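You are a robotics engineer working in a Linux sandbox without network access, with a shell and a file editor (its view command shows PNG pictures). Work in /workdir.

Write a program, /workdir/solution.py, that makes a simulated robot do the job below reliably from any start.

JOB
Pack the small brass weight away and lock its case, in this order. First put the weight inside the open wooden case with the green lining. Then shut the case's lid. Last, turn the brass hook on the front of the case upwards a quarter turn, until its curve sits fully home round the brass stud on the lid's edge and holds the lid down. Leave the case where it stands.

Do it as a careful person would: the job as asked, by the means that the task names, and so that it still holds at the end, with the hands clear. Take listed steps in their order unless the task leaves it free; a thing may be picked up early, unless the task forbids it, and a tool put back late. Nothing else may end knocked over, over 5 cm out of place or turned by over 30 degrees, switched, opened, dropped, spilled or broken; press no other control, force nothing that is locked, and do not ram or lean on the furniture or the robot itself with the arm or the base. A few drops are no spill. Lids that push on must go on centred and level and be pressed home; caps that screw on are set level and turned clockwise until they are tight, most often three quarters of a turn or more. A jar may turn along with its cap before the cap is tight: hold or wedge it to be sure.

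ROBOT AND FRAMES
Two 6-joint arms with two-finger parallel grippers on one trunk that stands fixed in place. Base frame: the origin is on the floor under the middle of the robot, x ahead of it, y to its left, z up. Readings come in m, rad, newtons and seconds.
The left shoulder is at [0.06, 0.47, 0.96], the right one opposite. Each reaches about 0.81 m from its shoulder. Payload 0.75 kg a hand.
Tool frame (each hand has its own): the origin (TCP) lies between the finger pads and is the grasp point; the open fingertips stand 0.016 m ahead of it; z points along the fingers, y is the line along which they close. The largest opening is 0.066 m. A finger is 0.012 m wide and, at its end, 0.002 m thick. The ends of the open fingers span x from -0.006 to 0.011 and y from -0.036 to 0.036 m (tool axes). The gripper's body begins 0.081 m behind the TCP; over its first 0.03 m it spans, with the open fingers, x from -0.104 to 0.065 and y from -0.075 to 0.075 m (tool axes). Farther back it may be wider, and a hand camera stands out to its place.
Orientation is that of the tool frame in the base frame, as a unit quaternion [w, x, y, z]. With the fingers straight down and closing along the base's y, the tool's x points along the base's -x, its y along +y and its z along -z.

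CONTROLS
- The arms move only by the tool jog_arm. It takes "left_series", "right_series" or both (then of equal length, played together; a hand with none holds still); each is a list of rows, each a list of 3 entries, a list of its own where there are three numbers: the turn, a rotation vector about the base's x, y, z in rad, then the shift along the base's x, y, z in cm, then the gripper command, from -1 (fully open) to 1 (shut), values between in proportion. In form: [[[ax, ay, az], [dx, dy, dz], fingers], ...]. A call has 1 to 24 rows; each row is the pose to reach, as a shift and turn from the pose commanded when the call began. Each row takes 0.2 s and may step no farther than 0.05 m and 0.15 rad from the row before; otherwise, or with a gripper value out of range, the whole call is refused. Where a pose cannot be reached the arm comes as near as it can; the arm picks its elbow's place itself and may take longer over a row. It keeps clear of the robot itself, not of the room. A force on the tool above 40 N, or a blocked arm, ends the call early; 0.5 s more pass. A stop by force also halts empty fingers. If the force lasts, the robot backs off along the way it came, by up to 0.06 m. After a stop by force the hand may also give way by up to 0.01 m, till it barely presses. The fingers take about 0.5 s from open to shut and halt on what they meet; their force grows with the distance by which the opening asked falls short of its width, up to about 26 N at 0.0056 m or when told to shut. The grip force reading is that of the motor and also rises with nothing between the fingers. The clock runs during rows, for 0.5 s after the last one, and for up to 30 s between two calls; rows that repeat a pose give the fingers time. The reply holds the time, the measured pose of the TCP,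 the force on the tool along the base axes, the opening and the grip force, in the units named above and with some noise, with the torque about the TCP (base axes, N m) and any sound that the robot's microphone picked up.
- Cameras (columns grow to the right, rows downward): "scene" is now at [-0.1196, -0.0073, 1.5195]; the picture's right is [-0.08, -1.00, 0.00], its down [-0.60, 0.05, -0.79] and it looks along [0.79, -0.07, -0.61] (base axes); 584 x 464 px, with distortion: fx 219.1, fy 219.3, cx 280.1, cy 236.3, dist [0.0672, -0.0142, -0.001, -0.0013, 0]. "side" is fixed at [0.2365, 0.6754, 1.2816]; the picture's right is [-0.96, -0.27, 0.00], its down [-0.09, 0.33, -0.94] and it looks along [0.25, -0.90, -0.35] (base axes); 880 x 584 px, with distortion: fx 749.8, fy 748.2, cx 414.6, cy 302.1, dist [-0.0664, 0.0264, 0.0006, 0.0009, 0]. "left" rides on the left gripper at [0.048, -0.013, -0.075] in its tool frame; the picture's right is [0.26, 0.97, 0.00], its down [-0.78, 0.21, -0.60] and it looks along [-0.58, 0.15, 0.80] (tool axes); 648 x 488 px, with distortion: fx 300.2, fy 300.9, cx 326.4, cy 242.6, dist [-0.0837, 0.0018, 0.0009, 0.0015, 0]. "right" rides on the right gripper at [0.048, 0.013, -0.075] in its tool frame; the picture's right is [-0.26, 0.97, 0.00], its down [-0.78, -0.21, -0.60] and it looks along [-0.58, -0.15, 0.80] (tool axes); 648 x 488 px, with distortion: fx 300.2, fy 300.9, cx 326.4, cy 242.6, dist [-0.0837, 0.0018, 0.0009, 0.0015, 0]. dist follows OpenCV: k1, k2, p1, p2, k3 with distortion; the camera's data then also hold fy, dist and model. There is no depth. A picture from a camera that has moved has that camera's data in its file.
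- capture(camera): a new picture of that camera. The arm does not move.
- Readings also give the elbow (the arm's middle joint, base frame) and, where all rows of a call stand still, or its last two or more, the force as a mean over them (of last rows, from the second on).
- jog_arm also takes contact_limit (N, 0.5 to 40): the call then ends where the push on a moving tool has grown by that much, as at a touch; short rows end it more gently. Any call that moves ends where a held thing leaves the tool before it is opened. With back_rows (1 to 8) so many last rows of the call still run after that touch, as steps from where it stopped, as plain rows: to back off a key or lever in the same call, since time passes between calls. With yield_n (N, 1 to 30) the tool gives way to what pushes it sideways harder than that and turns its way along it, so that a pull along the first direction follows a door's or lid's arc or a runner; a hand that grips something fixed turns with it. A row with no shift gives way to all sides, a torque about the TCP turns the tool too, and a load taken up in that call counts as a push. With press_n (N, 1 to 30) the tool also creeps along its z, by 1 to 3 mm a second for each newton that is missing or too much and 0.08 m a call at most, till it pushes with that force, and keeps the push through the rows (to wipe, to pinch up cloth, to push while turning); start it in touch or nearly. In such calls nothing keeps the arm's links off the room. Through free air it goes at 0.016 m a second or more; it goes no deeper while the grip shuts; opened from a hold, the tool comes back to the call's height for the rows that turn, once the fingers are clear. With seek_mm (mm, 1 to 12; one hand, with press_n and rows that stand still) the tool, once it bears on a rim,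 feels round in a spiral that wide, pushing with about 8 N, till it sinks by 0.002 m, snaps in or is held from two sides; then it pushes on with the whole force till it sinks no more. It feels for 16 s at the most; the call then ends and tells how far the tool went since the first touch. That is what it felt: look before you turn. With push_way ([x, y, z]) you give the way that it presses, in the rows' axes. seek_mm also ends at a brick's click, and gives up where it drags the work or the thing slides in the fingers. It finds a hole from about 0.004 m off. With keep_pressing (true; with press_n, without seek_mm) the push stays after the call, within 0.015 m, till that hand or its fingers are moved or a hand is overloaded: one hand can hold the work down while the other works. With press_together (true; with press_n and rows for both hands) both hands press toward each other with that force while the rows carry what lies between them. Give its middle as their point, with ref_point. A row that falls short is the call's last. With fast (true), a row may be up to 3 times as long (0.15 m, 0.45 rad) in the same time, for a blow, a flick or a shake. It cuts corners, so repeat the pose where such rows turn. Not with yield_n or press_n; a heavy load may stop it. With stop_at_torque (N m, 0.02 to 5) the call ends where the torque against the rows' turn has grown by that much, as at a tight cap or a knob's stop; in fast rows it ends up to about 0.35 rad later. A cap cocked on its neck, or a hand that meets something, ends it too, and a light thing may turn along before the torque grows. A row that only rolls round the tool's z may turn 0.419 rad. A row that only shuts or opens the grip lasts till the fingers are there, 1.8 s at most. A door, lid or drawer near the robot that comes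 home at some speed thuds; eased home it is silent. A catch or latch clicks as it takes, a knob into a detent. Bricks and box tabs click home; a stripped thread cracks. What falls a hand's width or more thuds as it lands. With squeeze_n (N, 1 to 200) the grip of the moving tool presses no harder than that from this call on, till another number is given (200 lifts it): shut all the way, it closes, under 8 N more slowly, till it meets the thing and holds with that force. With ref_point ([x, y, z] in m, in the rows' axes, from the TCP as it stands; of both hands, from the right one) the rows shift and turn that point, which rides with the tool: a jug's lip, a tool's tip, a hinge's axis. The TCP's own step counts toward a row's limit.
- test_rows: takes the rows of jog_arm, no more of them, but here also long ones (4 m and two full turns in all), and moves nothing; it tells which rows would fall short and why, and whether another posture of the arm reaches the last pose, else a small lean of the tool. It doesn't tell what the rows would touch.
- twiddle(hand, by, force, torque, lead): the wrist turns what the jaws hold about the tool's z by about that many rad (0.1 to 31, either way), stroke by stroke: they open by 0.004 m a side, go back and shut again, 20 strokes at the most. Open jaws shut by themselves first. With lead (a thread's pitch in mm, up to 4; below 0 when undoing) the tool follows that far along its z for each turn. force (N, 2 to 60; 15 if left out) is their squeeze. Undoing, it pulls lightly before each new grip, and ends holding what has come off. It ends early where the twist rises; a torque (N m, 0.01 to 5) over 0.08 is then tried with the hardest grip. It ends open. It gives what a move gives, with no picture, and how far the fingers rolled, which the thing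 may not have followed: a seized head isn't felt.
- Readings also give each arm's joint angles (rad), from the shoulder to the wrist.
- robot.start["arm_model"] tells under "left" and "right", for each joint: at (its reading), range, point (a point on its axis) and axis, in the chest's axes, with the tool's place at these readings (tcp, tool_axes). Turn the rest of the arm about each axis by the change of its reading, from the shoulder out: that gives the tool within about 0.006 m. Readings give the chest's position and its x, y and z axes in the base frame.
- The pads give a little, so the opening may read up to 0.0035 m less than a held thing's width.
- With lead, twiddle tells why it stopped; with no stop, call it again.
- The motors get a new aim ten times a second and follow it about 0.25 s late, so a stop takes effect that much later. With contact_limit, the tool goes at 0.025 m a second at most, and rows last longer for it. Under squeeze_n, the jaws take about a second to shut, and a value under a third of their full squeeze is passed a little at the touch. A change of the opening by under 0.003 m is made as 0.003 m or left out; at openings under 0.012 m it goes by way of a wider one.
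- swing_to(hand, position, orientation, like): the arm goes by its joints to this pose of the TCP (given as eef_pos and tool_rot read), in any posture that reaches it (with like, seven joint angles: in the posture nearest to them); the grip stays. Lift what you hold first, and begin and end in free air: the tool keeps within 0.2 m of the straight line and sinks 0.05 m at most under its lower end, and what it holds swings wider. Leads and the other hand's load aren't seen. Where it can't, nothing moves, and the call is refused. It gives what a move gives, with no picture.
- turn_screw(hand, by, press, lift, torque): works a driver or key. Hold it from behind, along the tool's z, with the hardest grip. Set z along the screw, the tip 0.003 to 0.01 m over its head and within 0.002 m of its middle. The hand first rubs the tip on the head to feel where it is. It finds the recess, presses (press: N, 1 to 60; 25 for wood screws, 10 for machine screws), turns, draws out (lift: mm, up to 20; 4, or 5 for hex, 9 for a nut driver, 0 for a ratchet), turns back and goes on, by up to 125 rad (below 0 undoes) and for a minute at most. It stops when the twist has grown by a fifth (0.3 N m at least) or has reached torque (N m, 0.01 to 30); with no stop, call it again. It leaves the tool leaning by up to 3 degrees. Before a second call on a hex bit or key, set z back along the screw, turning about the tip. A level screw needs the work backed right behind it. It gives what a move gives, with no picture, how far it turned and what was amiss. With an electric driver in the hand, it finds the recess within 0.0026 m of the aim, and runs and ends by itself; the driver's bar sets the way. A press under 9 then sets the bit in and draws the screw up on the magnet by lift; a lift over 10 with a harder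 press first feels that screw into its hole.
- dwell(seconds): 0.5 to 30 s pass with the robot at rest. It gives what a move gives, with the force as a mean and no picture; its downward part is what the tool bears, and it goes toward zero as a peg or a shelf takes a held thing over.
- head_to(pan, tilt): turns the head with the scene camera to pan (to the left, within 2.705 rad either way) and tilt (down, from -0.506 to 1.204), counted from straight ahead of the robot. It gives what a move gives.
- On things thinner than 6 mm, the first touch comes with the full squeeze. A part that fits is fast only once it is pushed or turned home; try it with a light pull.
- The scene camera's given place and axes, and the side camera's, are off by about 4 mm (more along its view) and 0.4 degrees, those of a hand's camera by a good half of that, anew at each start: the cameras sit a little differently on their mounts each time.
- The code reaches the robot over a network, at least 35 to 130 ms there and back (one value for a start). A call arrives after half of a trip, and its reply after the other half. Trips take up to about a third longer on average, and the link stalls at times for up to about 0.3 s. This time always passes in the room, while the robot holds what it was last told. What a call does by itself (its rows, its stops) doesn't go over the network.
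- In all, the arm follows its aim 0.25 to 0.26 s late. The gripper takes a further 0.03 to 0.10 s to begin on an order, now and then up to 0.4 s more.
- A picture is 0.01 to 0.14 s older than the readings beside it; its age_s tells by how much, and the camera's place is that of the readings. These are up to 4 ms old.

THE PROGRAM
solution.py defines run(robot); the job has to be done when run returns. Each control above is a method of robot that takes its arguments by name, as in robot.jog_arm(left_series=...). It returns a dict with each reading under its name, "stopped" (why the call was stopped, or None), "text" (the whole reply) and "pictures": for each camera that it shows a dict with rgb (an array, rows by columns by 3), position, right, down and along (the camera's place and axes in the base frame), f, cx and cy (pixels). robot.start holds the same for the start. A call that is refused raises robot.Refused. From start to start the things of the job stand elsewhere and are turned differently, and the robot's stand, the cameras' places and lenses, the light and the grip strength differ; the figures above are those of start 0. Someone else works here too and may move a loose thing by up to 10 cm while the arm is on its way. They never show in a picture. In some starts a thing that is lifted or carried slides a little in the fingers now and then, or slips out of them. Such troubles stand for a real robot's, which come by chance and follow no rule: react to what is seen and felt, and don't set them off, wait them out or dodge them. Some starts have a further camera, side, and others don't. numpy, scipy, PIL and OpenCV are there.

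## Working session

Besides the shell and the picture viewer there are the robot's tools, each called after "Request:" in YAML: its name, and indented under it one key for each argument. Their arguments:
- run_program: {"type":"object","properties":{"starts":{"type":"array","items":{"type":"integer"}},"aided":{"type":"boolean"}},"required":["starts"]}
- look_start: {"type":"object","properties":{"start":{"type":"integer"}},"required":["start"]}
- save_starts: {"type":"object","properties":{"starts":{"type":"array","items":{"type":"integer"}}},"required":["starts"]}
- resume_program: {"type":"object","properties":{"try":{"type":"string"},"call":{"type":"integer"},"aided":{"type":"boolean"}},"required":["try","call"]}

Start 0 reads:
time: 0.0
left_eef_pos: [0.2593, 0.1307, 1.1122]
left_tool_rot: [-0.003, 0.0, 1.0, 0.004]
left_wrist_force: [0.7, 0.2, -1.1]
left_torque: [0.01, 0.01, -0.01]
left_grip_width: 0.066
left_gripper_force: 0.1
left_joint angles: [1.038, 0.147, 0.0, 1.21, 0.002, 1.796, 1.038]
left_elbow: [0.1119, 0.3821, 1.248]
right_eef_pos: [0.2654, -0.1173, 1.1126]
right_tool_rot: [-0.002, 0.0, 1.0, -0.004]
right_wrist_force: [-0.4, -0.4, 0.0]
right_torque: [0.01, -0.02, 0.01]
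right_grip_width: 0.066
right_gripper_force: 0.1
right_joint angles: [1.044, 0.201, 0.0, 1.134, 0.0, 1.815, 1.044]
right_elbow: [0.1189, -0.3681, 1.2421]
chest position: [0.0002, -0.0, 0.9602]
chest axes: [[1.0, 0.0, 0.0], [0.0, 1.0, 0.0], [0.0, 0.0, 1.0]]
head pan, tilt: [-0.084, 0.653]
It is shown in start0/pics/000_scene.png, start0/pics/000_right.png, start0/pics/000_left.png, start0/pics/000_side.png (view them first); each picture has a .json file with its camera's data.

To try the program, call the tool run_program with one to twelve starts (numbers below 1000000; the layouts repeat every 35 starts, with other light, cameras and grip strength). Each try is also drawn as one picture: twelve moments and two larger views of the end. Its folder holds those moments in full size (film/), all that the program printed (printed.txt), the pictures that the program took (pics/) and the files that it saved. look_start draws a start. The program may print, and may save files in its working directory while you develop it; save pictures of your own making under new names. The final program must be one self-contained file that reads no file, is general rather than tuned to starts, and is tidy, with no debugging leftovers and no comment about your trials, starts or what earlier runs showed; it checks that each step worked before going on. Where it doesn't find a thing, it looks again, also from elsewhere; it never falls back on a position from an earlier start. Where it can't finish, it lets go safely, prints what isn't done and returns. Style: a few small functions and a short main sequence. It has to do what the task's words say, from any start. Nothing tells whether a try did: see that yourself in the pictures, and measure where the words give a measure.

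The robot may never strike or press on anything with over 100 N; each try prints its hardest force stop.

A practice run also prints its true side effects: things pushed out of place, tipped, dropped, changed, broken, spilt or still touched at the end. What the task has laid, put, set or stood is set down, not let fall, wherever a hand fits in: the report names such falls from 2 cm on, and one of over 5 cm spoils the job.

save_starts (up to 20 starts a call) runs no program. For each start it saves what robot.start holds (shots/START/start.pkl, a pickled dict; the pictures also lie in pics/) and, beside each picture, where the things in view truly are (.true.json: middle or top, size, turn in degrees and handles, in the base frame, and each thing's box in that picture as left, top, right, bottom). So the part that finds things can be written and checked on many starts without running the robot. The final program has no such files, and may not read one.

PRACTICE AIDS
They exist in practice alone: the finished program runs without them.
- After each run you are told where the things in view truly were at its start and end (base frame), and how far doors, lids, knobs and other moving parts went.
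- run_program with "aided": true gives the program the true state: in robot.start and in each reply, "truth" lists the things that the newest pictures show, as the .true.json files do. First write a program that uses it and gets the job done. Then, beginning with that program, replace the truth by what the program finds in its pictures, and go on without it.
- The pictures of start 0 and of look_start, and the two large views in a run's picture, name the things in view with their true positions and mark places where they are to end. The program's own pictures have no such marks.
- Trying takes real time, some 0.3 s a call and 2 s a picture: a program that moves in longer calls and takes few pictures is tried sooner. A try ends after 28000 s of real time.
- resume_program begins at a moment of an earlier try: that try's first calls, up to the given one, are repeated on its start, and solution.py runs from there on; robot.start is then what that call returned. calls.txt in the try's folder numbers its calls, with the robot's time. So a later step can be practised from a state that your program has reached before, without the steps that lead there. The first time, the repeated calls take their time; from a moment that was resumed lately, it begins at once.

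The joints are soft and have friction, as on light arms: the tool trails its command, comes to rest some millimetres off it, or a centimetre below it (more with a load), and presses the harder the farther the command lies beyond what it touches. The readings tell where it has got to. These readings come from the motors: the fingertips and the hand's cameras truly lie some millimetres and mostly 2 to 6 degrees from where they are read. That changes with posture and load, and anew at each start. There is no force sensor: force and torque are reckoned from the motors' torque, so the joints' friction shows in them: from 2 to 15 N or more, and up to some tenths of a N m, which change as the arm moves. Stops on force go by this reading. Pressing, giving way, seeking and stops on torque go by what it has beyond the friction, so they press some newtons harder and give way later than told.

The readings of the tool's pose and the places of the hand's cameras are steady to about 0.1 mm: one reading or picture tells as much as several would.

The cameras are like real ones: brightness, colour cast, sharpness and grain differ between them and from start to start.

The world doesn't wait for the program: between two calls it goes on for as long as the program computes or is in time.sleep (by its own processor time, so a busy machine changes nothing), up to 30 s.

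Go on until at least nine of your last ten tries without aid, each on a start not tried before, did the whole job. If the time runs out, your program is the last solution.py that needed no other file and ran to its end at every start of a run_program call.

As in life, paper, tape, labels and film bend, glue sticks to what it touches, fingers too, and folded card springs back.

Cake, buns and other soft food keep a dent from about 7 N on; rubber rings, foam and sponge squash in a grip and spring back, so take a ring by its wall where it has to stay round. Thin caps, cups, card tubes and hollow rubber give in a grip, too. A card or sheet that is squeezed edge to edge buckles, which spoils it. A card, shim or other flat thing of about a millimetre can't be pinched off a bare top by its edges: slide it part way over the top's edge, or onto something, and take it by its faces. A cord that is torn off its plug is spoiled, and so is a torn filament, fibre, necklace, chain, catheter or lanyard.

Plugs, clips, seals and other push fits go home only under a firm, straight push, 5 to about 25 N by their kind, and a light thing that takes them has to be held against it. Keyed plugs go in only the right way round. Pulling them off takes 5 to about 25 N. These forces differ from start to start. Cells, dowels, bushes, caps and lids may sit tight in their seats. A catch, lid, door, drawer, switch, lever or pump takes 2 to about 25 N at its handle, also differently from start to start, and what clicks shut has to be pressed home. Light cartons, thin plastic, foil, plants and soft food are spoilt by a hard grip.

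```bash
cd /workdir; ls -laR . | head -50; cat start0/pics/*.json; nproc; free -g; python3 -c "import sys,numpy,scipy,cv2;print(sys.version,numpy.__version__,scipy.__version__,cv2.__version__)"
```

```text
.:
total 16
drwxr-xr-x  4 agent agent 4096 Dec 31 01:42 .
drwxr-xr-x 22 root  root  4096 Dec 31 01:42 ..
drwxr-xr-x  2 agent agent 4096 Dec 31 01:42 pics
drwxr-xr-x  3 agent agent 4096 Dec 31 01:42 start0

./pics:
total 8
drwxr-xr-x 2 agent agent 4096 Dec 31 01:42 .
drwxr-xr-x 4 agent agent 4096 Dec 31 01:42 ..

./start0:
total 12
drwxr-xr-x 3 agent agent 4096 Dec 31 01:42 .
drwxr-xr-x 4 agent agent 4096 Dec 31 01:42 ..
drwxr-xr-x 2 agent agent 4096 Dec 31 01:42 pics

./start0/pics:
total 1928
drwxr-xr-x 2 agent agent   4096 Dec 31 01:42 .
drwxr-xr-x 3 agent agent   4096 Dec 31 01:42 ..
-rw-r--r-- 1 agent agent    275 Jan  1  1970 000_left.json
-rw-r--r-- 1 agent agent 446627 Jan  1  1970 000_left.png
-rw-r--r-- 1 agent agent    279 Jan  1  1970 000_right.json
-rw-r--r-- 1 agent agent 331201 Jan  1  1970 000_right.png
-rw-r--r-- 1 agent agent    279 Jan  1  1970 000_scene.json
-rw-r--r-- 1 agent agent 420208 Jan  1  1970 000_scene.png
-rw-r--r-- 1 agent agent    275 Jan  1  1970 000_side.json
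-rw-r--r-- 1 agent agent 744322 Jan  1  1970 000_side.png
{"position": [0.2121, 0.1179, 1.1866], "right": [-0.2558, 0.9667, 0.0099], "down": [0.7799, 0.2003, 0.593], "along": [0.5712, 0.1593, -0.8052], "f": 300.2, "cx": 326.4, "cy": 242.6, "fy": 300.9, "dist": [-0.0837, 0.0018, 0.0009, 0.0015, 0], "model": "radial", "age_s": 0.036}{"position": [0.2174, -0.1038, 1.1873], "right": [0.2569, 0.9664, -0.0085], "down": [0.7786, -0.2017, 0.5943], "along": [0.5726, -0.1593, -0.8043], "f": 300.2, "cx": 326.4, "cy": 242.6, "fy": 300.9, "dist": [-0.0837, 0.0018, 0.0009, 0.0015, 0], "model": "radial", "age_s": 0.022}{"position": [-0.1196, -0.0073, 1.5195], "right": [-0.0834, -0.9965, 0.0], "down": [-0.6048, 0.0506, -0.7948], "along": [0.792, -0.0663, -0.6069], "f": 219.1, "cx": 280.1, "cy": 236.3, "fy": 219.3, "dist": [0.0672, -0.0142, -0.001, -0.0013, 0], "model": "radial", "age_s": 0.028}{"position": [0.2365, 0.6754, 1.2816], "right": [-0.963, -0.2694, 0.0], "down": [-0.0935, 0.3342, -0.9379], "along": [0.2526, -0.9032, -0.347], "f": 749.8, "cx": 414.6, "cy": 302.1, "fy": 748.2, "dist": [-0.0664, 0.0264, 0.0006, 0.0009, 0], "model": "radial", "age_s": 0.077}2
               total        used        free      shared  buff/cache   available
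Mem:               3           0           3           0           0           3
Swap:              0           0           0
3.13.15 (main, Aug  5 2026, 12:25:43) [GCC 15.3.0] 2.3.5 1.16.1 4.12.0
```

View /workdir/start0/pics/000_scene.png

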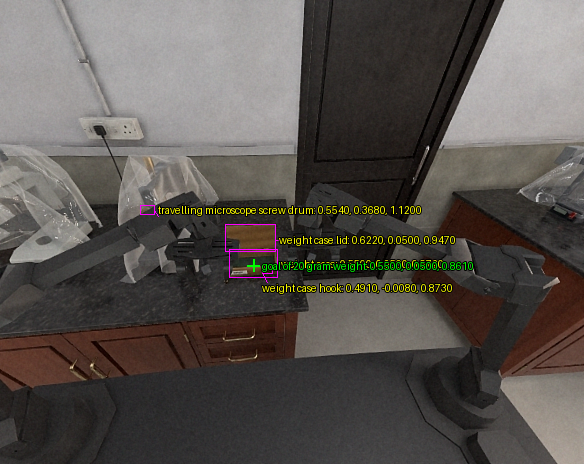

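View /workdir/start0/pics/000_right.png

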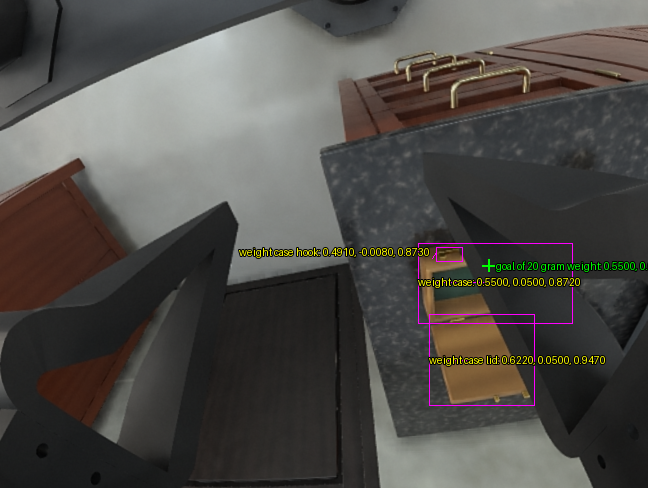

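View /workdir/start0/pics/000_left.png

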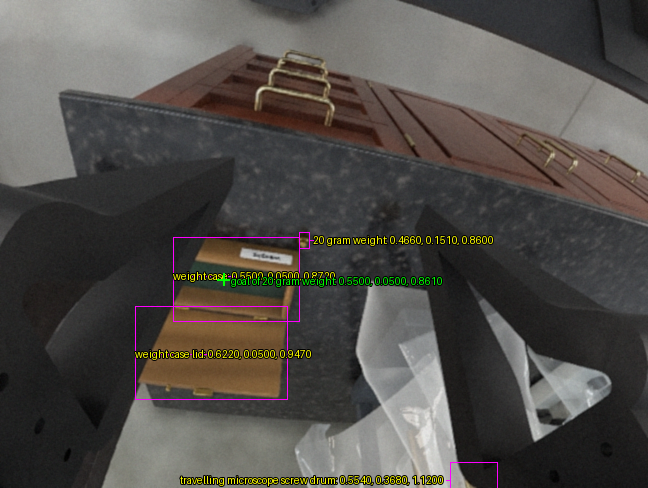

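View /workdir/start0/pics/000_side.png

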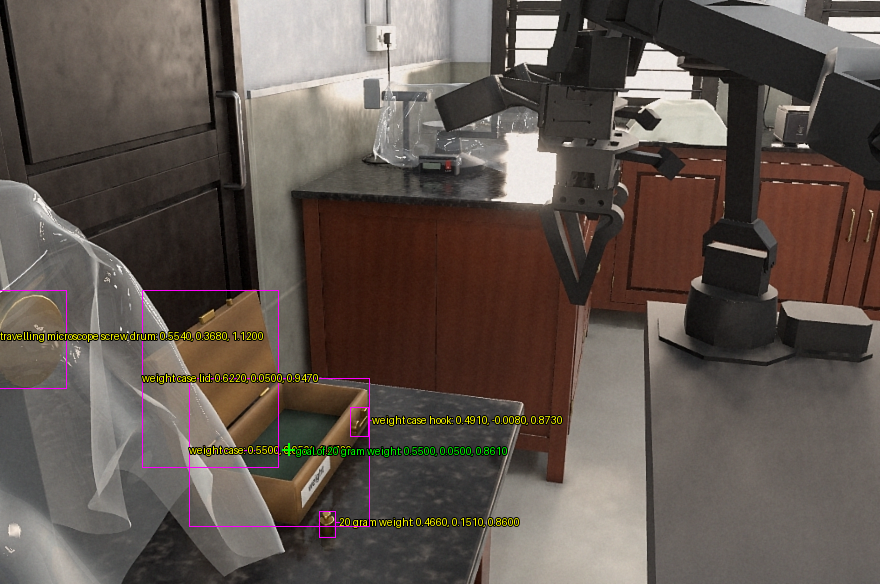

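Request:
save_starts:
  starts: [0,1,2,3,4,5,6,7,8,9,10,11,12,13,14,15,16,17,18,19]

```text
shots/0: start.pkl, pics/000_scene.true.json, pics/000_right.true.json, pics/000_left.true.json, pics/000_side.true.json
shots/1: start.pkl, pics/000_scene.true.json, pics/000_right.true.json, pics/000_left.true.json, pics/000_side.true.json
shots/2: start.pkl, pics/000_scene.true.json, pics/000_right.true.json, pics/000_left.true.json, pics/000_side.true.json
shots/3: start.pkl, pics/000_scene.true.json, pics/000_right.true.json, pics/000_left.true.json, pics/000_side.true.json
shots/4: start.pkl, pics/000_scene.true.json, pics/000_right.true.json, pics/000_left.true.json, pics/000_side.true.json
shots/5: start.pkl, pics/000_scene.true.json, pics/000_right.true.json, pics/000_left.true.json, pics/000_side.true.json
shots/6: start.pkl, pics/000_scene.true.json, pics/000_right.true.json, pics/000_left.true.json, pics/000_side.true.json
shots/7: start.pkl, pics/000_scene.true.json, pics/000_right.true.json, pics/000_left.true.json, pics/000_side.true.json
shots/8: start.pkl, pics/000_scene.true.json, pics/000_right.true.json, pics/000_left.true.json, pics/000_side.true.json
shots/9: start.pkl, pics/000_scene.true.json, pics/000_right.true.json, pics/000_left.true.json, pics/000_side.true.json
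shots/10: start.pkl, pics/000_scene.true.json, pics/000_right.true.json, pics/000_left.true.json, pics/000_side.true.json
shots/11: start.pkl, pics/000_scene.true.json, pics/000_right.true.json, pics/000_left.true.json, pics/000_side.true.json
shots/12: start.pkl, pics/000_scene.true.json, pics/000_right.true.json, pics/000_left.true.json, pics/000_side.true.json
shots/13: start.pkl, pics/000_scene.true.json, pics/000_right.true.json, pics/000_left.true.json, pics/000_side.true.json
shots/14: start.pkl, pics/000_scene.true.json, pics/000_right.true.json, pics/000_left.true.json, pics/000_side.true.json
shots/15: start.pkl, pics/000_scene.true.json, pics/000_right.true.json, pics/000_left.true.json, pics/000_side.true.json
shots/16: start.pkl, pics/000_scene.true.json, pics/000_right.true.json, pics/000_left.true.json, pics/000_side.true.json
shots/17: start.pkl, pics/000_scene.true.json, pics/000_right.true.json, pics/000_left.true.json, pics/000_side.true.json
shots/18: start.pkl, pics/000_scene.true.json, pics/000_right.true.json, pics/000_left.true.json, pics/000_side.true.json
shots/19: start.pkl, pics/000_scene.true.json, pics/000_right.true.json, pics/000_left.true.json, pics/000_side.true.json
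```

```bash
cd /workdir; ls shots shots/0 shots/0/pics; cat shots/0/pics/*.true.json
```

```text
shots:
0
1
10
11
12
13
14
15
16
17
18
19
2
3
4
5
6
7
8
9

shots/0:
pics
start.pkl

shots/0/pics:
000_left.json
000_left.png
000_left.true.json
000_right.json
000_right.png
000_right.true.json
000_scene.json
000_scene.png
000_scene.true.json
000_side.json
000_side.png
000_side.true.json
{"time_s": 0.0, "things": [{"name": "20 gram weight", "centre": [0.466, 0.151, 0.86], "size": [0.014, 0.014, 0.021], "yaw": 46.0, "tilt": 0, "foot_top_z": [0.85, 0.871], "box": [299, 232, 309, 248]}, {"name": "weight case", "centre": [0.55, 0.05, 0.872], "size": [0.2, 0.11, 0.044], "yaw": -90.0, "tilt": 0, "foot_top_z": [0.85, 0.894], "box": [173, 237, 299, 321]}, {"name": "weight case lid", "centre": [0.622, 0.05, 0.947], "handles": [[0.629, 0.05, 1.006]], "moves": "turns", "axis": [0.0, 1.0, 0.0], "pivot": [0.605, 0.05, 0.894], "now": 100.0, "shut_open": [0.0, 100.0], "box": [135, 306, 287, 399]}, {"name": "weight case hook", "centre": [0.491, -0.008, 0.873], "handles": [[0.492, -0.015, 0.869]], "moves": "turns", "axis": [1.0, 0.0, 0.0], "pivot": [0.492, 0.005, 0.876], "now": 90.0, "shut_open": [0.0, 90.0]}, {"name": "travelling microscope screw drum", "centre": [0.554, 0.368, 1.12], "handles": [[0.55, 0.368, 1.12]], "moves": "turns", "axis": [-1.0, 0.0, 0.0], "pivot": [0.56, 0.368, 1.12], "now": 0.0, "shut_open": [0.0, 3600.0], "box": [450, 462, 497, 516]}]}{"time_s": 0.0, "things": [{"name": "20 gram weight", "centre": [0.466, 0.151, 0.86], "size": [0.014, 0.014, 0.021], "yaw": 46.0, "tilt": 0, "foot_top_z": [0.85, 0.871]}, {"name": "weight case", "centre": [0.55, 0.05, 0.872], "size": [0.2, 0.11, 0.044], "yaw": -90.0, "tilt": 0, "foot_top_z": [0.85, 0.894], "box": [418, 243, 572, 323]},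 {"name": "weight case lid", "centre": [0.622, 0.05, 0.947], "handles": [[0.629, 0.05, 1.006]], "moves": "turns", "axis": [0.0, 1.0, 0.0], "pivot": [0.605, 0.05, 0.894], "now": 100.0, "shut_open": [0.0, 100.0], "box": [429, 314, 534, 405]}, {"name": "weight case hook", "centre": [0.491, -0.008, 0.873], "handles": [[0.492, -0.015, 0.869]], "moves": "turns", "axis": [1.0, 0.0, 0.0], "pivot": [0.492, 0.005, 0.876], "now": 90.0, "shut_open": [0.0, 90.0], "box": [436, 247, 462, 261]}, {"name": "travelling microscope screw drum", "centre": [0.554, 0.368, 1.12], "handles": [[0.55, 0.368, 1.12]], "moves": "turns", "axis": [-1.0, 0.0, 0.0], "pivot": [0.56, 0.368, 1.12], "now": 0.0, "shut_open": [0.0, 3600.0]}]}{"time_s": 0.0, "things": [{"name": "20 gram weight", "centre": [0.466, 0.151, 0.86], "size": [0.014, 0.014, 0.021], "yaw": 46.0, "tilt": 0, "foot_top_z": [0.85, 0.871]}, {"name": "weight case", "centre": [0.55, 0.05, 0.872], "size": [0.2, 0.11, 0.044], "yaw": -90.0, "tilt": 0, "foot_top_z": [0.85, 0.894], "box": [229, 249, 277, 277]}, {"name": "weight case lid", "centre": [0.622, 0.05, 0.947], "handles": [[0.629, 0.05, 1.006]], "moves": "turns", "axis": [0.0, 1.0, 0.0], "pivot": [0.605, 0.05, 0.894], "now": 100.0, "shut_open": [0.0, 100.0], "box": [225, 224, 275, 251]}, {"name": "weight case hook", "centre": [0.491, -0.008, 0.873], "handles": [[0.492, -0.015, 0.869]], "moves": "turns", "axis": [1.0, 0.0, 0.0], "pivot": [0.492, 0.005, 0.876], "now": 90.0, "shut_open": [0.0, 90.0], "box": [262, 269, 272, 273]}, {"name": "travelling microscope screw drum", "centre": [0.554, 0.368, 1.12], "handles": [[0.55, 0.368, 1.12]], "moves": "turns", "axis": [-1.0, 0.0, 0.0], "pivot": [0.56, 0.368, 1.12], "now": 0.0, "shut_open": [0.0, 3600.0], "box": [140, 205, 154, 214]}]}{"time_s": 0.0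, "things": [{"name": "20 gram weight", "centre": [0.466, 0.151, 0.86], "size": [0.014, 0.014, 0.021], "yaw": 46.0, "tilt": 0, "foot_top_z": [0.85, 0.871], "box": [319, 511, 335, 537]}, {"name": "weight case", "centre": [0.55, 0.05, 0.872], "size": [0.2, 0.11, 0.044], "yaw": -90.0, "tilt": 0, "foot_top_z": [0.85, 0.894], "box": [189, 378, 369, 526]}, {"name": "weight case lid", "centre": [0.622, 0.05, 0.947], "handles": [[0.629, 0.05, 1.006]], "moves": "turns", "axis": [0.0, 1.0, 0.0], "pivot": [0.605, 0.05, 0.894], "now": 100.0, "shut_open": [0.0, 100.0], "box": [142, 290, 278, 467]}, {"name": "weight case hook", "centre": [0.491, -0.008, 0.873], "handles": [[0.492, -0.015, 0.869]], "moves": "turns", "axis": [1.0, 0.0, 0.0], "pivot": [0.492, 0.005, 0.876], "now": 90.0, "shut_open": [0.0, 90.0], "box": [350, 407, 368, 436]}, {"name": "travelling microscope screw drum", "centre": [0.554, 0.368, 1.12], "handles": [[0.55, 0.368, 1.12]], "moves": "turns", "axis": [-1.0, 0.0, 0.0], "pivot": [0.56, 0.368, 1.12], "now": 0.0, "shut_open": [0.0, 3600.0], "box": [-43, 290, 66, 388]}]}
```

Request:
save_starts:
  starts: [20,21,22,23,24,25,26,27,28,29,30,31,32,33,34]

```text
shots/20: start.pkl, pics/000_scene.true.json, pics/000_right.true.json, pics/000_left.true.json, pics/000_side.true.json
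shots/21: start.pkl, pics/000_scene.true.json, pics/000_right.true.json, pics/000_left.true.json, pics/000_side.true.json
shots/22: start.pkl, pics/000_scene.true.json, pics/000_right.true.json, pics/000_left.true.json, pics/000_side.true.json
shots/23: start.pkl, pics/000_scene.true.json, pics/000_right.true.json, pics/000_left.true.json, pics/000_side.true.json
shots/24: start.pkl, pics/000_scene.true.json, pics/000_right.true.json, pics/000_left.true.json, pics/000_side.true.json
shots/25: start.pkl, pics/000_scene.true.json, pics/000_right.true.json, pics/000_left.true.json, pics/000_side.true.json
shots/26: start.pkl, pics/000_scene.true.json, pics/000_right.true.json, pics/000_left.true.json, pics/000_side.true.json
shots/27: start.pkl, pics/000_scene.true.json, pics/000_right.true.json, pics/000_left.true.json, pics/000_side.true.json
shots/28: start.pkl, pics/000_scene.true.json, pics/000_right.true.json, pics/000_left.true.json, pics/000_side.true.json
shots/29: start.pkl, pics/000_scene.true.json, pics/000_right.true.json, pics/000_left.true.json, pics/000_side.true.json
shots/30: start.pkl, pics/000_scene.true.json, pics/000_right.true.json, pics/000_left.true.json, pics/000_side.true.json
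shots/31: start.pkl, pics/000_scene.true.json, pics/000_right.true.json, pics/000_left.true.json, pics/000_side.true.json
shots/32: start.pkl, pics/000_scene.true.json, pics/000_right.true.json, pics/000_left.true.json, pics/000_side.true.json
shots/33: start.pkl, pics/000_scene.true.json, pics/000_right.true.json, pics/000_left.true.json, pics/000_side.true.json
shots/34: start.pkl, pics/000_scene.true.json, pics/000_right.true.json, pics/000_left.true.json, pics/000_side.true.json
```

```bash
cd /workdir; cat > summ.py <<'E'
import json,pickle,glob,numpy as np
for s in range(35):
    try: st=pickle.load(open(f'shots/{s}/start.pkl','rb'))
    except Exception as e: print(s,e); continue
    T={}
    for f in glob.glob(f'shots/{s}/pics/*.true.json'):
        for t in json.load(open(f))['things']: T[t['name']]=t
    c=T['weight case'];w=T.get('20 gram weight',{});l=T['weight case lid'];h=T['weight case hook']
    print(s,list(st['pictures']),'case',c['centre'],c['size'],c['yaw'],'w',w.get('centre'),w.get('size'),'lid',l['now'],'hook',h['pivot'],h['now'],[ (k,v['centre']) for k,v in T.items() if 'weight' not in k])
st=pickle.load(open('shots/0/start.pkl','rb'))
for k,v in st.items():
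    if k=='pictures': print({a:{x:(y if x!='rgb' else y.shape) for x,y in b.items()} for a,b in v.items()})
    else: print(k,v)
E
python3 summ.py
```

```text
0 ['scene', 'right', 'left', 'side'] case [0.55, 0.05, 0.872] [0.2, 0.11, 0.044] -90.0 w [0.466, 0.151, 0.86] [0.014, 0.014, 0.021] lid 100.0 hook [0.492, 0.005, 0.876] 90.0 [('travelling microscope screw drum', [0.554, 0.368, 1.12])]
1 ['scene', 'right', 'left', 'side'] case [0.55, 0.1, 0.872] [0.2, 0.11, 0.044] -90.0 w [0.591, 0.242, 0.86] [0.014, 0.014, 0.021] lid 100.0 hook [0.492, 0.055, 0.876] 90.0 [('travelling microscope screw drum', [0.554, 0.418, 1.12])]
2 ['scene', 'right', 'left', 'side'] case [0.508, -0.004, 0.872] [0.2, 0.11, 0.044] -78.0 w [0.433, 0.162, 0.86] [0.014, 0.014, 0.021] lid 100.0 hook [0.46, -0.06, 0.876] 90.0 [('travelling microscope screw drum', [0.554, 0.368, 1.12])]
3 ['scene', 'right', 'left', 'side'] case [0.6, -0.075, 0.872] [0.2, 0.11, 0.044] -86.0 w [0.488, 0.19, 0.86] [0.014, 0.014, 0.021] lid 100.0 hook [0.545, -0.124, 0.876] 90.0 [('objective pot cap', [0.41, 0.91, 0.893]), ('objective pot', [0.41, 0.91, 0.873]), ('10x eyepiece', [0.645, 0.942, 1.221]), ('travelling microscope screw drum', [0.553, 0.368, 1.12]), ('microscope cover', [0.732, 0.908, 1.078]), ('microscope stage', [0.725, 0.91, 1.002])]
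4 ['scene', 'right', 'left', 'side'] case [0.57, 0.044, 0.872] [0.2, 0.11, 0.044] -99.0 w [0.397, 0.107, 0.86] [0.014, 0.014, 0.021] lid 100.0 hook [0.505, 0.008, 0.876] 90.0 [('travelling microscope screw drum', [0.554, 0.318, 1.12])]
5 ['scene', 'right', 'left', 'side'] case [0.486, -0.033, 0.872] [0.2, 0.11, 0.044] -82.0 w [0.396, 0.068, 0.86] [0.014, 0.014, 0.021] lid 100.0 hook [0.434, -0.086, 0.876] 90.0 [('travelling microscope screw drum', [0.554, 0.318, 1.12])]
6 ['scene', 'right', 'left', 'side'] case [0.56, -0.001, 0.872] [0.2, 0.11, 0.044] -84.0 w [0.458, 0.19, 0.86] [0.014, 0.014, 0.021] lid 100.0 hook [0.507, -0.053, 0.876] 90.0 [('travelling microscope screw drum', [0.554, 0.368, 1.12])]
7 ['scene', 'right', 'left', 'side'] case [0.566, 0.093, 0.872] [0.2, 0.11, 0.044] -101.0 w [0.445, 0.231, 0.86] [0.014, 0.014, 0.021] lid 100.0 hook [0.5, 0.06, 0.876] 90.0 [('travelling microscope screw drum', [0.554, 0.418, 1.12]), ('travelling microscope cover', [0.733, 0.442, 1.06])]
8 ['scene', 'right', 'left', 'side'] case [0.501, -0.113, 0.872] [0.2, 0.11, 0.044] -84.0 w [0.436, 0.106, 0.86] [0.014, 0.014, 0.021] lid 100.0 hook [0.448, -0.165, 0.876] 90.0 [('travelling microscope screw drum', [0.554, 0.318, 1.12])]
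9 ['scene', 'right', 'left', 'side'] case [0.494, -0.097, 0.872] [0.2, 0.11, 0.044] -102.0 w [0.441, 0.056, 0.86] [0.014, 0.014, 0.021] lid 100.0 hook [0.428, -0.129, 0.876] 90.0 [('travelling microscope screw drum', [0.554, 0.318, 1.12])]
10 ['scene', 'right', 'left', 'side'] case [0.624, -0.118, 0.872] [0.2, 0.11, 0.044] -95.0 w [0.445, -0.014, 0.86] [0.014, 0.014, 0.021] lid 100.0 hook [0.562, -0.158, 0.876] 90.0 [('travelling microscope screw drum', [0.554, 0.168, 1.12])]
11 ['scene', 'right', 'left', 'side'] case [0.476, -0.026, 0.872] [0.2, 0.11, 0.044] -90.0 w [0.387, 0.081, 0.86] [0.014, 0.014, 0.021] lid 100.0 hook [0.418, -0.071, 0.876] 90.0 [('travelling microscope screw drum', [0.554, 0.318, 1.12])]
12 ['scene', 'right', 'left', 'side'] case [0.478, -0.034, 0.872] [0.2, 0.11, 0.044] -81.0 w [0.466, 0.118, 0.86] [0.014, 0.014, 0.021] lid 100.0 hook [0.428, -0.088, 0.876] 90.0 [('travelling microscope screw drum', [0.554, 0.368, 1.12])]
13 ['scene', 'right', 'left', 'side'] case [0.547, 0.146, 0.872] [0.2, 0.11, 0.044] -97.0 w [0.429, 0.248, 0.86] [0.014, 0.014, 0.021] lid 100.0 hook [0.484, 0.108, 0.876] 90.0 [('travelling microscope screw drum', [0.554, 0.418, 1.12])]
14 ['scene', 'right', 'left', 'side'] case [0.55, 0.05, 0.872] [0.2, 0.11, 0.044] -90.0 w [0.489, 0.185, 0.86] [0.014, 0.014, 0.021] lid 100.0 hook [0.492, 0.005, 0.876] 90.0 [('travelling microscope screw drum', [0.554, 0.368, 1.12])]
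15 ['scene', 'right', 'left', 'side'] case [0.596, 0.024, 0.872] [0.2, 0.11, 0.044] -76.0 w [0.448, 0.062, 0.86] [0.014, 0.014, 0.021] lid 100.0 hook [0.551, -0.034, 0.876] 90.0 [('travelling microscope screw drum', [0.554, 0.368, 1.12])]
16 ['scene', 'right', 'left', 'side'] case [0.489, -0.009, 0.872] [0.2, 0.11, 0.044] -97.0 w [0.459, 0.143, 0.86] [0.014, 0.014, 0.021] lid 100.0 hook [0.425, -0.046, 0.876] 90.0 [('travelling microscope screw drum', [0.604, 0.368, 1.12])]
17 ['scene', 'right', 'left', 'side'] case [0.55, 0.05, 0.872] [0.2, 0.11, 0.044] -90.0 w [0.428, 0.129, 0.86] [0.014, 0.014, 0.021] lid 100.0 hook [0.492, 0.005, 0.876] 90.0 [('travelling microscope screw drum', [0.554, 0.368, 1.12])]
18 ['scene', 'right', 'left', 'side'] case [0.491, -0.07, 0.872] [0.2, 0.11, 0.044] -94.0 w [0.453, 0.15, 0.86] [0.014, 0.014, 0.021] lid 100.0 hook [0.429, -0.111, 0.876] 90.0 [('travelling microscope screw drum', [0.554, 0.368, 1.12])]
19 ['scene', 'right', 'left', 'side'] case [0.446, 0.092, 0.872] [0.2, 0.11, 0.044] -104.0 w [0.59, 0.199, 0.86] [0.014, 0.014, 0.021] lid 100.0 hook [0.378, 0.062, 0.876] 90.0 [('travelling microscope screw drum', [0.554, 0.368, 1.12])]
20 ['scene', 'right', 'left', 'side'] case [0.557, -0.033, 0.872] [0.2, 0.11, 0.044] -96.0 w [0.46, 0.041, 0.86] [0.014, 0.014, 0.021] lid 100.0 hook [0.494, -0.072, 0.876] 90.0 [('travelling microscope screw drum', [0.554, 0.268, 1.12])]
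21 ['scene', 'right', 'left', 'side'] case [0.565, 0.03, 0.872] [0.2, 0.11, 0.044] -80.0 w [0.462, 0.099, 0.86] [0.014, 0.014, 0.021] lid 100.0 hook [0.515, -0.024, 0.876] 90.0 [('travelling microscope screw drum', [0.554, 0.318, 1.12])]
22 ['scene', 'right', 'left', 'side'] case [0.585, 0.082, 0.872] [0.2, 0.11, 0.044] -94.0 w [0.442, 0.171, 0.86] [0.014, 0.014, 0.021] lid 100.0 hook [0.524, 0.041, 0.876] 90.0 [('travelling microscope screw drum', [0.554, 0.418, 1.12])]
23 ['scene', 'right', 'left', 'side'] case [0.467, 0.051, 0.872] [0.2, 0.11, 0.044] -78.0 w [0.595, 0.202, 0.86] [0.014, 0.014, 0.021] lid 100.0 hook [0.42, -0.006, 0.876] 90.0 [('travelling microscope screw drum', [0.554, 0.418, 1.12])]
24 ['scene', 'right', 'left', 'side'] case [0.55, 0.1, 0.872] [0.2, 0.11, 0.044] -90.0 w [0.471, 0.197, 0.86] [0.014, 0.014, 0.021] lid 100.0 hook [0.492, 0.055, 0.876] 90.0 [('travelling microscope screw drum', [0.554, 0.418, 1.12])]
25 ['scene', 'right', 'left', 'side'] case [0.527, -0.04, 0.872] [0.2, 0.11, 0.044] -100.0 w [0.41, 0.126, 0.86] [0.014, 0.014, 0.021] lid 100.0 hook [0.461, -0.074, 0.876] 90.0 [('travelling microscope screw drum', [0.554, 0.368, 1.12])]
26 ['scene', 'right', 'left', 'side'] case [0.522, -0.021, 0.872] [0.2, 0.11, 0.044] -89.0 w [0.432, 0.037, 0.86] [0.014, 0.014, 0.021] lid 100.0 hook [0.465, -0.068, 0.876] 90.0 [('travelling microscope screw drum', [0.554, 0.318, 1.12])]
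27 ['scene', 'right', 'left', 'side'] case [0.602, -0.1, 0.872] [0.2, 0.11, 0.044] -96.0 w [0.386, 0.036, 0.86] [0.014, 0.014, 0.021] lid 100.0 hook [0.539, -0.139, 0.876] 90.0 [('travelling microscope screw drum', [0.554, 0.168, 1.12])]
28 ['scene', 'right', 'left', 'side'] case [0.468, -0.047, 0.872] [0.2, 0.11, 0.044] -99.0 w [0.427, 0.104, 0.86] [0.014, 0.014, 0.021] lid 100.0 hook [0.403, -0.083, 0.876] 90.0 [('travelling microscope screw drum', [0.554, 0.368, 1.12])]
29 ['scene', 'right', 'left', 'side'] case [0.55, 0.05, 0.872] [0.2, 0.11, 0.044] -90.0 w [0.464, 0.079, 0.86] [0.014, 0.014, 0.021] lid 100.0 hook [0.492, 0.005, 0.876] 90.0 [('travelling microscope screw drum', [0.554, 0.368, 1.12])]
30 ['scene', 'right', 'left', 'side'] case [0.44, -0.047, 0.872] [0.2, 0.11, 0.044] -77.0 w [0.396, 0.174, 0.86] [0.014, 0.014, 0.021] lid 100.0 hook [0.393, -0.104, 0.876] 90.0 [('travelling microscope screw drum', [0.554, 0.368, 1.12])]
31 ['scene', 'right', 'left', 'side'] case [0.599, 0.131, 0.872] [0.2, 0.11, 0.044] -101.0 w [0.424, 0.242, 0.86] [0.014, 0.014, 0.021] lid 100.0 hook [0.533, 0.097, 0.876] 90.0 [('travelling microscope screw drum', [0.554, 0.418, 1.12]), ('travelling microscope cover', [0.733, 0.442, 1.06])]
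32 ['scene', 'right', 'left', 'side'] case [0.517, 0.099, 0.872] [0.2, 0.11, 0.044] -98.0 w [0.424, 0.134, 0.86] [0.014, 0.014, 0.021] lid 100.0 hook [0.453, 0.063, 0.876] 90.0 [('travelling microscope screw drum', [0.554, 0.368, 1.12])]
33 ['scene', 'right', 'left', 'side'] case [0.584, -0.036, 0.872] [0.2, 0.11, 0.044] -92.0 w [0.46, 0.069, 0.86] [0.014, 0.014, 0.021] lid 100.0 hook [0.524, -0.079, 0.876] 90.0 [('travelling microscope screw drum', [0.554, 0.268, 1.12])]
34 ['scene', 'right', 'left', 'side'] case [0.582, -0.074, 0.872] [0.2, 0.11, 0.044] -102.0 w [0.465, -0.013, 0.86] [0.014, 0.014, 0.021] lid 100.0 hook [0.515, -0.106, 0.876] 90.0 [('travelling microscope screw drum', [0.554, 0.268, 1.12])]
stopped None
text time: 0.0
left_eef_pos: [0.2593, 0.1307, 1.1122]
left_tool_rot: [-0.003, 0.0, 1.0, 0.004]
left_wrist_force: [0.7, 0.2, -1.1]
left_torque: [0.01, 0.01, -0.01]
left_grip_width: 0.066
left_gripper_force: 0.1
left_joint angles: [1.038, 0.147, 0.0, 1.21, 0.002, 1.796, 1.038]
left_elbow: [0.1119, 0.3821, 1.248]
right_eef_pos: [0.2654, -0.1173, 1.1126]
right_tool_rot: [-0.002, 0.0, 1.0, -0.004]
right_wrist_force: [-0.4, -0.4, 0.0]
right_torque: [0.01, -0.02, 0.01]
right_grip_width: 0.066
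right_gripper_force: 0.1
right_joint angles: [1.044, 0.201, 0.0, 1.134, 0.0, 1.815, 1.044]
right_elbow: [0.1189, -0.3681, 1.2421]
chest position: [0.0002, -0.0, 0.9602]
chest axes: [[1.0, 0.0, 0.0], [0.0, 1.0, 0.0], [0.0, 0.0, 1.0]]
head pan, tilt: [-0.084, 0.653]
time 0.0
left_eef_pos [0.2593, 0.1307, 1.1122]
left_tool_rot [-0.003, 0.0, 1.0, 0.004]
left_wrist_force [0.7, 0.2, -1.1]
left_torque [0.01, 0.01, -0.01]
left_grip_width 0.066
left_gripper_force 0.1
left_joint angles [1.038, 0.147, 0.0, 1.21, 0.002, 1.796, 1.038]
left_elbow [0.1119, 0.3821, 1.248]
right_eef_pos [0.2654, -0.1173, 1.1126]
right_tool_rot [-0.002, 0.0, 1.0, -0.004]
right_wrist_force [-0.4, -0.4, 0.0]
right_torque [0.01, -0.02, 0.01]
right_grip_width 0.066
right_gripper_force 0.1
right_joint angles [1.044, 0.201, 0.0, 1.134, 0.0, 1.815, 1.044]
right_elbow [0.1189, -0.3681, 1.2421]
chest position [0.0002, -0.0, 0.9602]
chest axes [[1.0, 0.0, 0.0], [0.0, 1.0, 0.0], [0.0, 0.0, 1.0]]
head pan, tilt [-0.084, 0.653]
{'scene': {'position': array([-0.1196, -0.0073,  1.5195]), 'right': array([-0.0834, -0.9965,  0.    ]), 'down': array([-0.6048,  0.0506, -0.7948]), 'along': array([ 0.792 , -0.0663, -0.6069]), 'f': 219.1, 'cx': 280.1, 'cy': 236.3, 'fy': 219.3, 'dist': array([ 0.0672, -0.0142, -0.001 , -0.0013,  0.    ]), 'model': 'radial', 'age_s': 0.028, 'rgb': (464, 584, 3)}, 'right': {'position': array([ 0.2174, -0.1038,  1.1873]), 'right': array([ 0.2569,  0.9664, -0.0085]), 'down': array([ 0.7786, -0.2017,  0.5943]), 'along': array([ 0.5726, -0.1593, -0.8043]), 'f': 300.2, 'cx': 326.4, 'cy': 242.6, 'fy': 300.9, 'dist': array([-0.0837,  0.0018,  0.0009,  0.0015,  0.    ]), 'model': 'radial', 'age_s': 0.022, 'rgb': (488, 648, 3)}, 'left': {'position': array([0.2121, 0.1179, 1.1866]), 'right': array([-0.2558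,  0.9667,  0.0099]), 'down': array([0.7799, 0.2003, 0.593 ]), 'along': array([ 0.5712,  0.1593, -0.8052]), 'f': 300.2, 'cx': 326.4, 'cy': 242.6, 'fy': 300.9, 'dist': array([-0.0837,  0.0018,  0.0009,  0.0015,  0.    ]), 'model': 'radial', 'age_s': 0.036, 'rgb': (488, 648, 3)}, 'side': {'position': array([0.2365, 0.6754, 1.2816]), 'right': array([-0.963 , -0.2694,  0.    ]), 'down': array([-0.0935,  0.3342, -0.9379]), 'along': array([ 0.2526, -0.9032, -0.347 ]), 'f': 749.8, 'cx': 414.6, 'cy': 302.1, 'fy': 748.2, 'dist': array([-0.0664,  0.0264,  0.0006,  0.0009,  0.    ]), 'model': 'radial', 'age_s': 0.077, 'rgb': (584, 880, 3)}}
arm_model {'left': {'at': [1.03899, 0.14608, 0.0, 1.21021, 0.00122, 1.79577, 1.03865], 'range': [[-3.05433, 3.05433], [-1.81514, 1.22173], [0.0, 0.0], [0.03491, 3.10669], [-3.05433, 3.05433], [-1.8326, 2.19911], [-3.05433, 3.05433]], 'point': [[0.06, 0.47, -0.0481], [0.06, 0.47, 0.0], [0.06, 0.47, 0.0], [0.112, 0.3816, 0.2881], [0.2111, 0.2132, 0.3307], [0.2607, 0.1289, 0.352], [0.26, 0.1298, 0.2473]], 'axis': [[0.0, 0.0, -1.0], [0.8619, 0.5071, 0.0], [0.0, 0.0, 0.0], [0.8619, 0.5071, 0.0], [-0.4955, 0.8421, -0.2129], [0.862, 0.5069, -0.0013], [0.0064, -0.0084, 0.9999]], 'slides': [False, False, False, False, False, False, False], 'tcp': [0.2595, 0.1306, 0.1523], 'tool_axes': [[-1.0, -0.0003, 0.0056], [-0.0002, 1.0, 0.0084], [-0.0056, 0.0084, -0.9999]]}, 'right': {'at': [1.04371, 0.20089, 0.0, 1.13359, 0.00035, 1.81567, 1.04388], 'range': [[-3.05433, 3.05433], [-1.81514, 1.22173], [0.0, 0.0], [0.03491, 3.10669], [-3.05433, 3.05433], [-1.8326, 2.19911], [-3.05433, 3.05433]], 'point': [[0.06, -0.47, -0.048], [0.06, -0.47, 0.0], [0.06, -0.47, 0.0], [0.1195, -0.3678, 0.2821], [0.2173, -0.1998, 0.3289], [0.2662, -0.1158, 0.3523], [0.2657, -0.1165, 0.2476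]], 'axis': [[0.0, 0.0, 1.0], [-0.8643, 0.503, 0.0], [0.0, 0.0, 0.0], [-0.8643, 0.503, 0.0], [0.489, 0.8403, 0.2341], [-0.8643, 0.5029, 0.0003], [-0.0045, -0.0073, -1.0]], 'slides': [False, False, False, False, False, False, False], 'tcp': [0.2653, -0.1172, 0.1526], 'tool_axes': [[-1.0, 0.0008, 0.0037], [0.0008, 1.0, -0.0073], [-0.0038, -0.0073, -1.0]]}}
```

```bash
cd /workdir; mkdir -p v; cat > mont.py <<'E'
import pickle,numpy as np,cv2,sys
cam=sys.argv[1]; ids=list(map(int,sys.argv[3:]))
ims=[]
for s in ids:
    st=pickle.load(open(f'shots/{s}/start.pkl','rb'))
    im=st['pictures'][cam]['rgb'][:,:,::-1].copy()
    print(s,im.shape,st['pictures'][cam]['f'],st['pictures'][cam]['position'],st['head pan, tilt'],st['left_eef_pos'],st['right_eef_pos'],st['chest position'])
    im=cv2.resize(im,(584,440))
    cv2.putText(im,str(s),(5,20),0,0.7,(0,255,255),2)
    ims.append(im)
while len(ims)%3: ims.append(ims[0]*0)
cv2.imwrite(sys.argv[2],np.vstack([np.hstack(ims[i:i+3]) for i in range(0,len(ims),3)]))
E
python3 mont.py scene v/a.png 1 2 3 4 8 10 13 19 30;python3 mont.py side v/b.png 1 2 3 4 8 10 13 19 30; python3 mont.py left v/c.png 1 2 3 4 8 10 13 19 30
```

```text
1 (464, 584, 3) 261.6 [-0.1168 -0.0084  1.5277] [-0.093, 0.559] [0.2884, 0.2068, 1.1132] [0.277, -0.0862, 1.1116] [-0.0001, -0.0001, 0.96]
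2 (464, 584, 3) 222.7 [-0.1294  0.0195  1.5044] [0.246, 0.831] [0.2649, 0.1185, 1.1118] [0.3155, -0.1613, 1.1122] [-0.0, -0.0001, 0.9599]
3 (464, 584, 3) 237.0 [-0.1183  0.0052  1.5224] [0.058, 0.62] [0.3556, 0.6862, 1.0983] [0.2893, -0.2039, 1.1128] [0.0001, -0.0001, 0.9599]
4 (464, 584, 3) 299.8 [-0.1212  0.0026  1.5151] [0.03, 0.703] [0.2624, 0.1247, 1.1114] [0.2815, -0.0702, 1.1117] [-0.0001, 0.0002, 0.96]
8 (464, 584, 3) 287.4 [-0.1295 -0.0236  1.5062] [-0.297, 0.81] [0.2831, 0.0663, 1.1112] [0.3028, -0.1835, 1.1125] [-0.0, -0.0001, 0.9601]
10 (464, 584, 3) 256.9 [-0.1225  0.0093  1.5135] [0.11, 0.721] [0.2879, 0.0387, 1.1101] [0.3066, -0.178, 1.112] [0.0001, -0.0, 0.96]
13 (464, 584, 3) 294.4 [-0.1245  0.0135  1.5107] [0.162, 0.754] [0.2958, 0.1962, 1.1125] [0.3006, -0.4701, 1.1581] [-0.0001, 0.0001, 0.9601]
19 (464, 584, 3) 230.1 [-0.124   0.0127  1.5114] [0.152, 0.747] [0.2989, 0.1906, 1.1345] [0.286, -0.0529, 1.1108] [-0.0, -0.0001, 0.9601]
30 (464, 584, 3) 258.8 [-0.1221  0.0129  1.5138] [0.15, 0.712] [0.2744, 0.0952, 1.1322] [0.2591, -0.1302, 1.1121] [0.0001, 0.0001, 0.9601]
1 (584, 880, 3) 759.3 [0.1754 0.7673 1.1655] [-0.093, 0.559] [0.2884, 0.2068, 1.1132] [0.277, -0.0862, 1.1116] [-0.0001, -0.0001, 0.96]
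2 (584, 880, 3) 732.7 [0.12   0.6194 1.3093] [0.246, 0.831] [0.2649, 0.1185, 1.1118] [0.3155, -0.1613, 1.1122] [-0.0, -0.0001, 0.9599]
3 (584, 880, 3) 708.3 [ 0.5145 -0.6542  1.2851] [0.058, 0.62] [0.3556, 0.6862, 1.0983] [0.2893, -0.2039, 1.1128] [0.0001, -0.0001, 0.9599]
4 (584, 880, 3) 759.3 [0.5267 0.7646 1.2294] [0.03, 0.703] [0.2624, 0.1247, 1.1114] [0.2815, -0.0702, 1.1117] [-0.0001, 0.0002, 0.96]
8 (584, 880, 3) 719.6 [0.3407 0.6534 1.2887] [-0.297, 0.81] [0.2831, 0.0663, 1.1112] [0.3028, -0.1835, 1.1125] [-0.0, -0.0001, 0.9601]
10 (584, 880, 3) 759.3 [0.2852 0.6182 1.1825] [0.11, 0.721] [0.2879, 0.0387, 1.1101] [0.3066, -0.178, 1.112] [0.0001, -0.0, 0.96]
13 (584, 880, 3) 724.5 [0.3414 0.7241 1.3606] [0.162, 0.754] [0.2958, 0.1962, 1.1125] [0.3006, -0.4701, 1.1581] [-0.0001, 0.0001, 0.9601]
19 (584, 880, 3) 759.3 [0.2726 0.7777 1.3523] [0.152, 0.747] [0.2989, 0.1906, 1.1345] [0.286, -0.0529, 1.1108] [-0.0, -0.0001, 0.9601]
30 (584, 880, 3) 737.9 [ 0.2757 -0.6809  1.1725] [0.15, 0.712] [0.2744, 0.0952, 1.1322] [0.2591, -0.1302, 1.1121] [0.0001, 0.0001, 0.9601]
1 (488, 648, 3) 300.2 [0.2406 0.1935 1.1871] [-0.093, 0.559] [0.2884, 0.2068, 1.1132] [0.277, -0.0862, 1.1116] [-0.0001, -0.0001, 0.96]
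2 (488, 648, 3) 300.2 [0.2183 0.1049 1.1862] [0.246, 0.831] [0.2649, 0.1185, 1.1118] [0.3155, -0.1613, 1.1122] [-0.0, -0.0001, 0.9599]
3 (488, 648, 3) 300.2 [0.3096 0.675  1.1738] [0.058, 0.62] [0.3556, 0.6862, 1.0983] [0.2893, -0.2039, 1.1128] [0.0001, -0.0001, 0.9599]
4 (488, 648, 3) 300.2 [0.2158 0.1111 1.1856] [0.03, 0.703] [0.2624, 0.1247, 1.1114] [0.2815, -0.0702, 1.1117] [-0.0001, 0.0002, 0.96]
8 (488, 648, 3) 300.2 [0.2342 0.0523 1.1849] [-0.297, 0.81] [0.2831, 0.0663, 1.1112] [0.3028, -0.1835, 1.1125] [-0.0, -0.0001, 0.9601]
10 (488, 648, 3) 300.2 [0.24   0.025  1.1841] [0.11, 0.721] [0.2879, 0.0387, 1.1101] [0.3066, -0.178, 1.112] [0.0001, -0.0, 0.96]
13 (488, 648, 3) 300.2 [0.2478 0.1832 1.1861] [0.162, 0.754] [0.2958, 0.1962, 1.1125] [0.3006, -0.4701, 1.1581] [-0.0001, 0.0001, 0.9601]
19 (488, 648, 3) 300.2 [0.2515 0.1767 1.2085] [0.152, 0.747] [0.2989, 0.1906, 1.1345] [0.286, -0.0529, 1.1108] [-0.0, -0.0001, 0.9601]
30 (488, 648, 3) 300.2 [0.2274 0.0824 1.2065] [0.15, 0.712] [0.2744, 0.0952, 1.1322] [0.2591, -0.1302, 1.1121] [0.0001, 0.0001, 0.9601]
```

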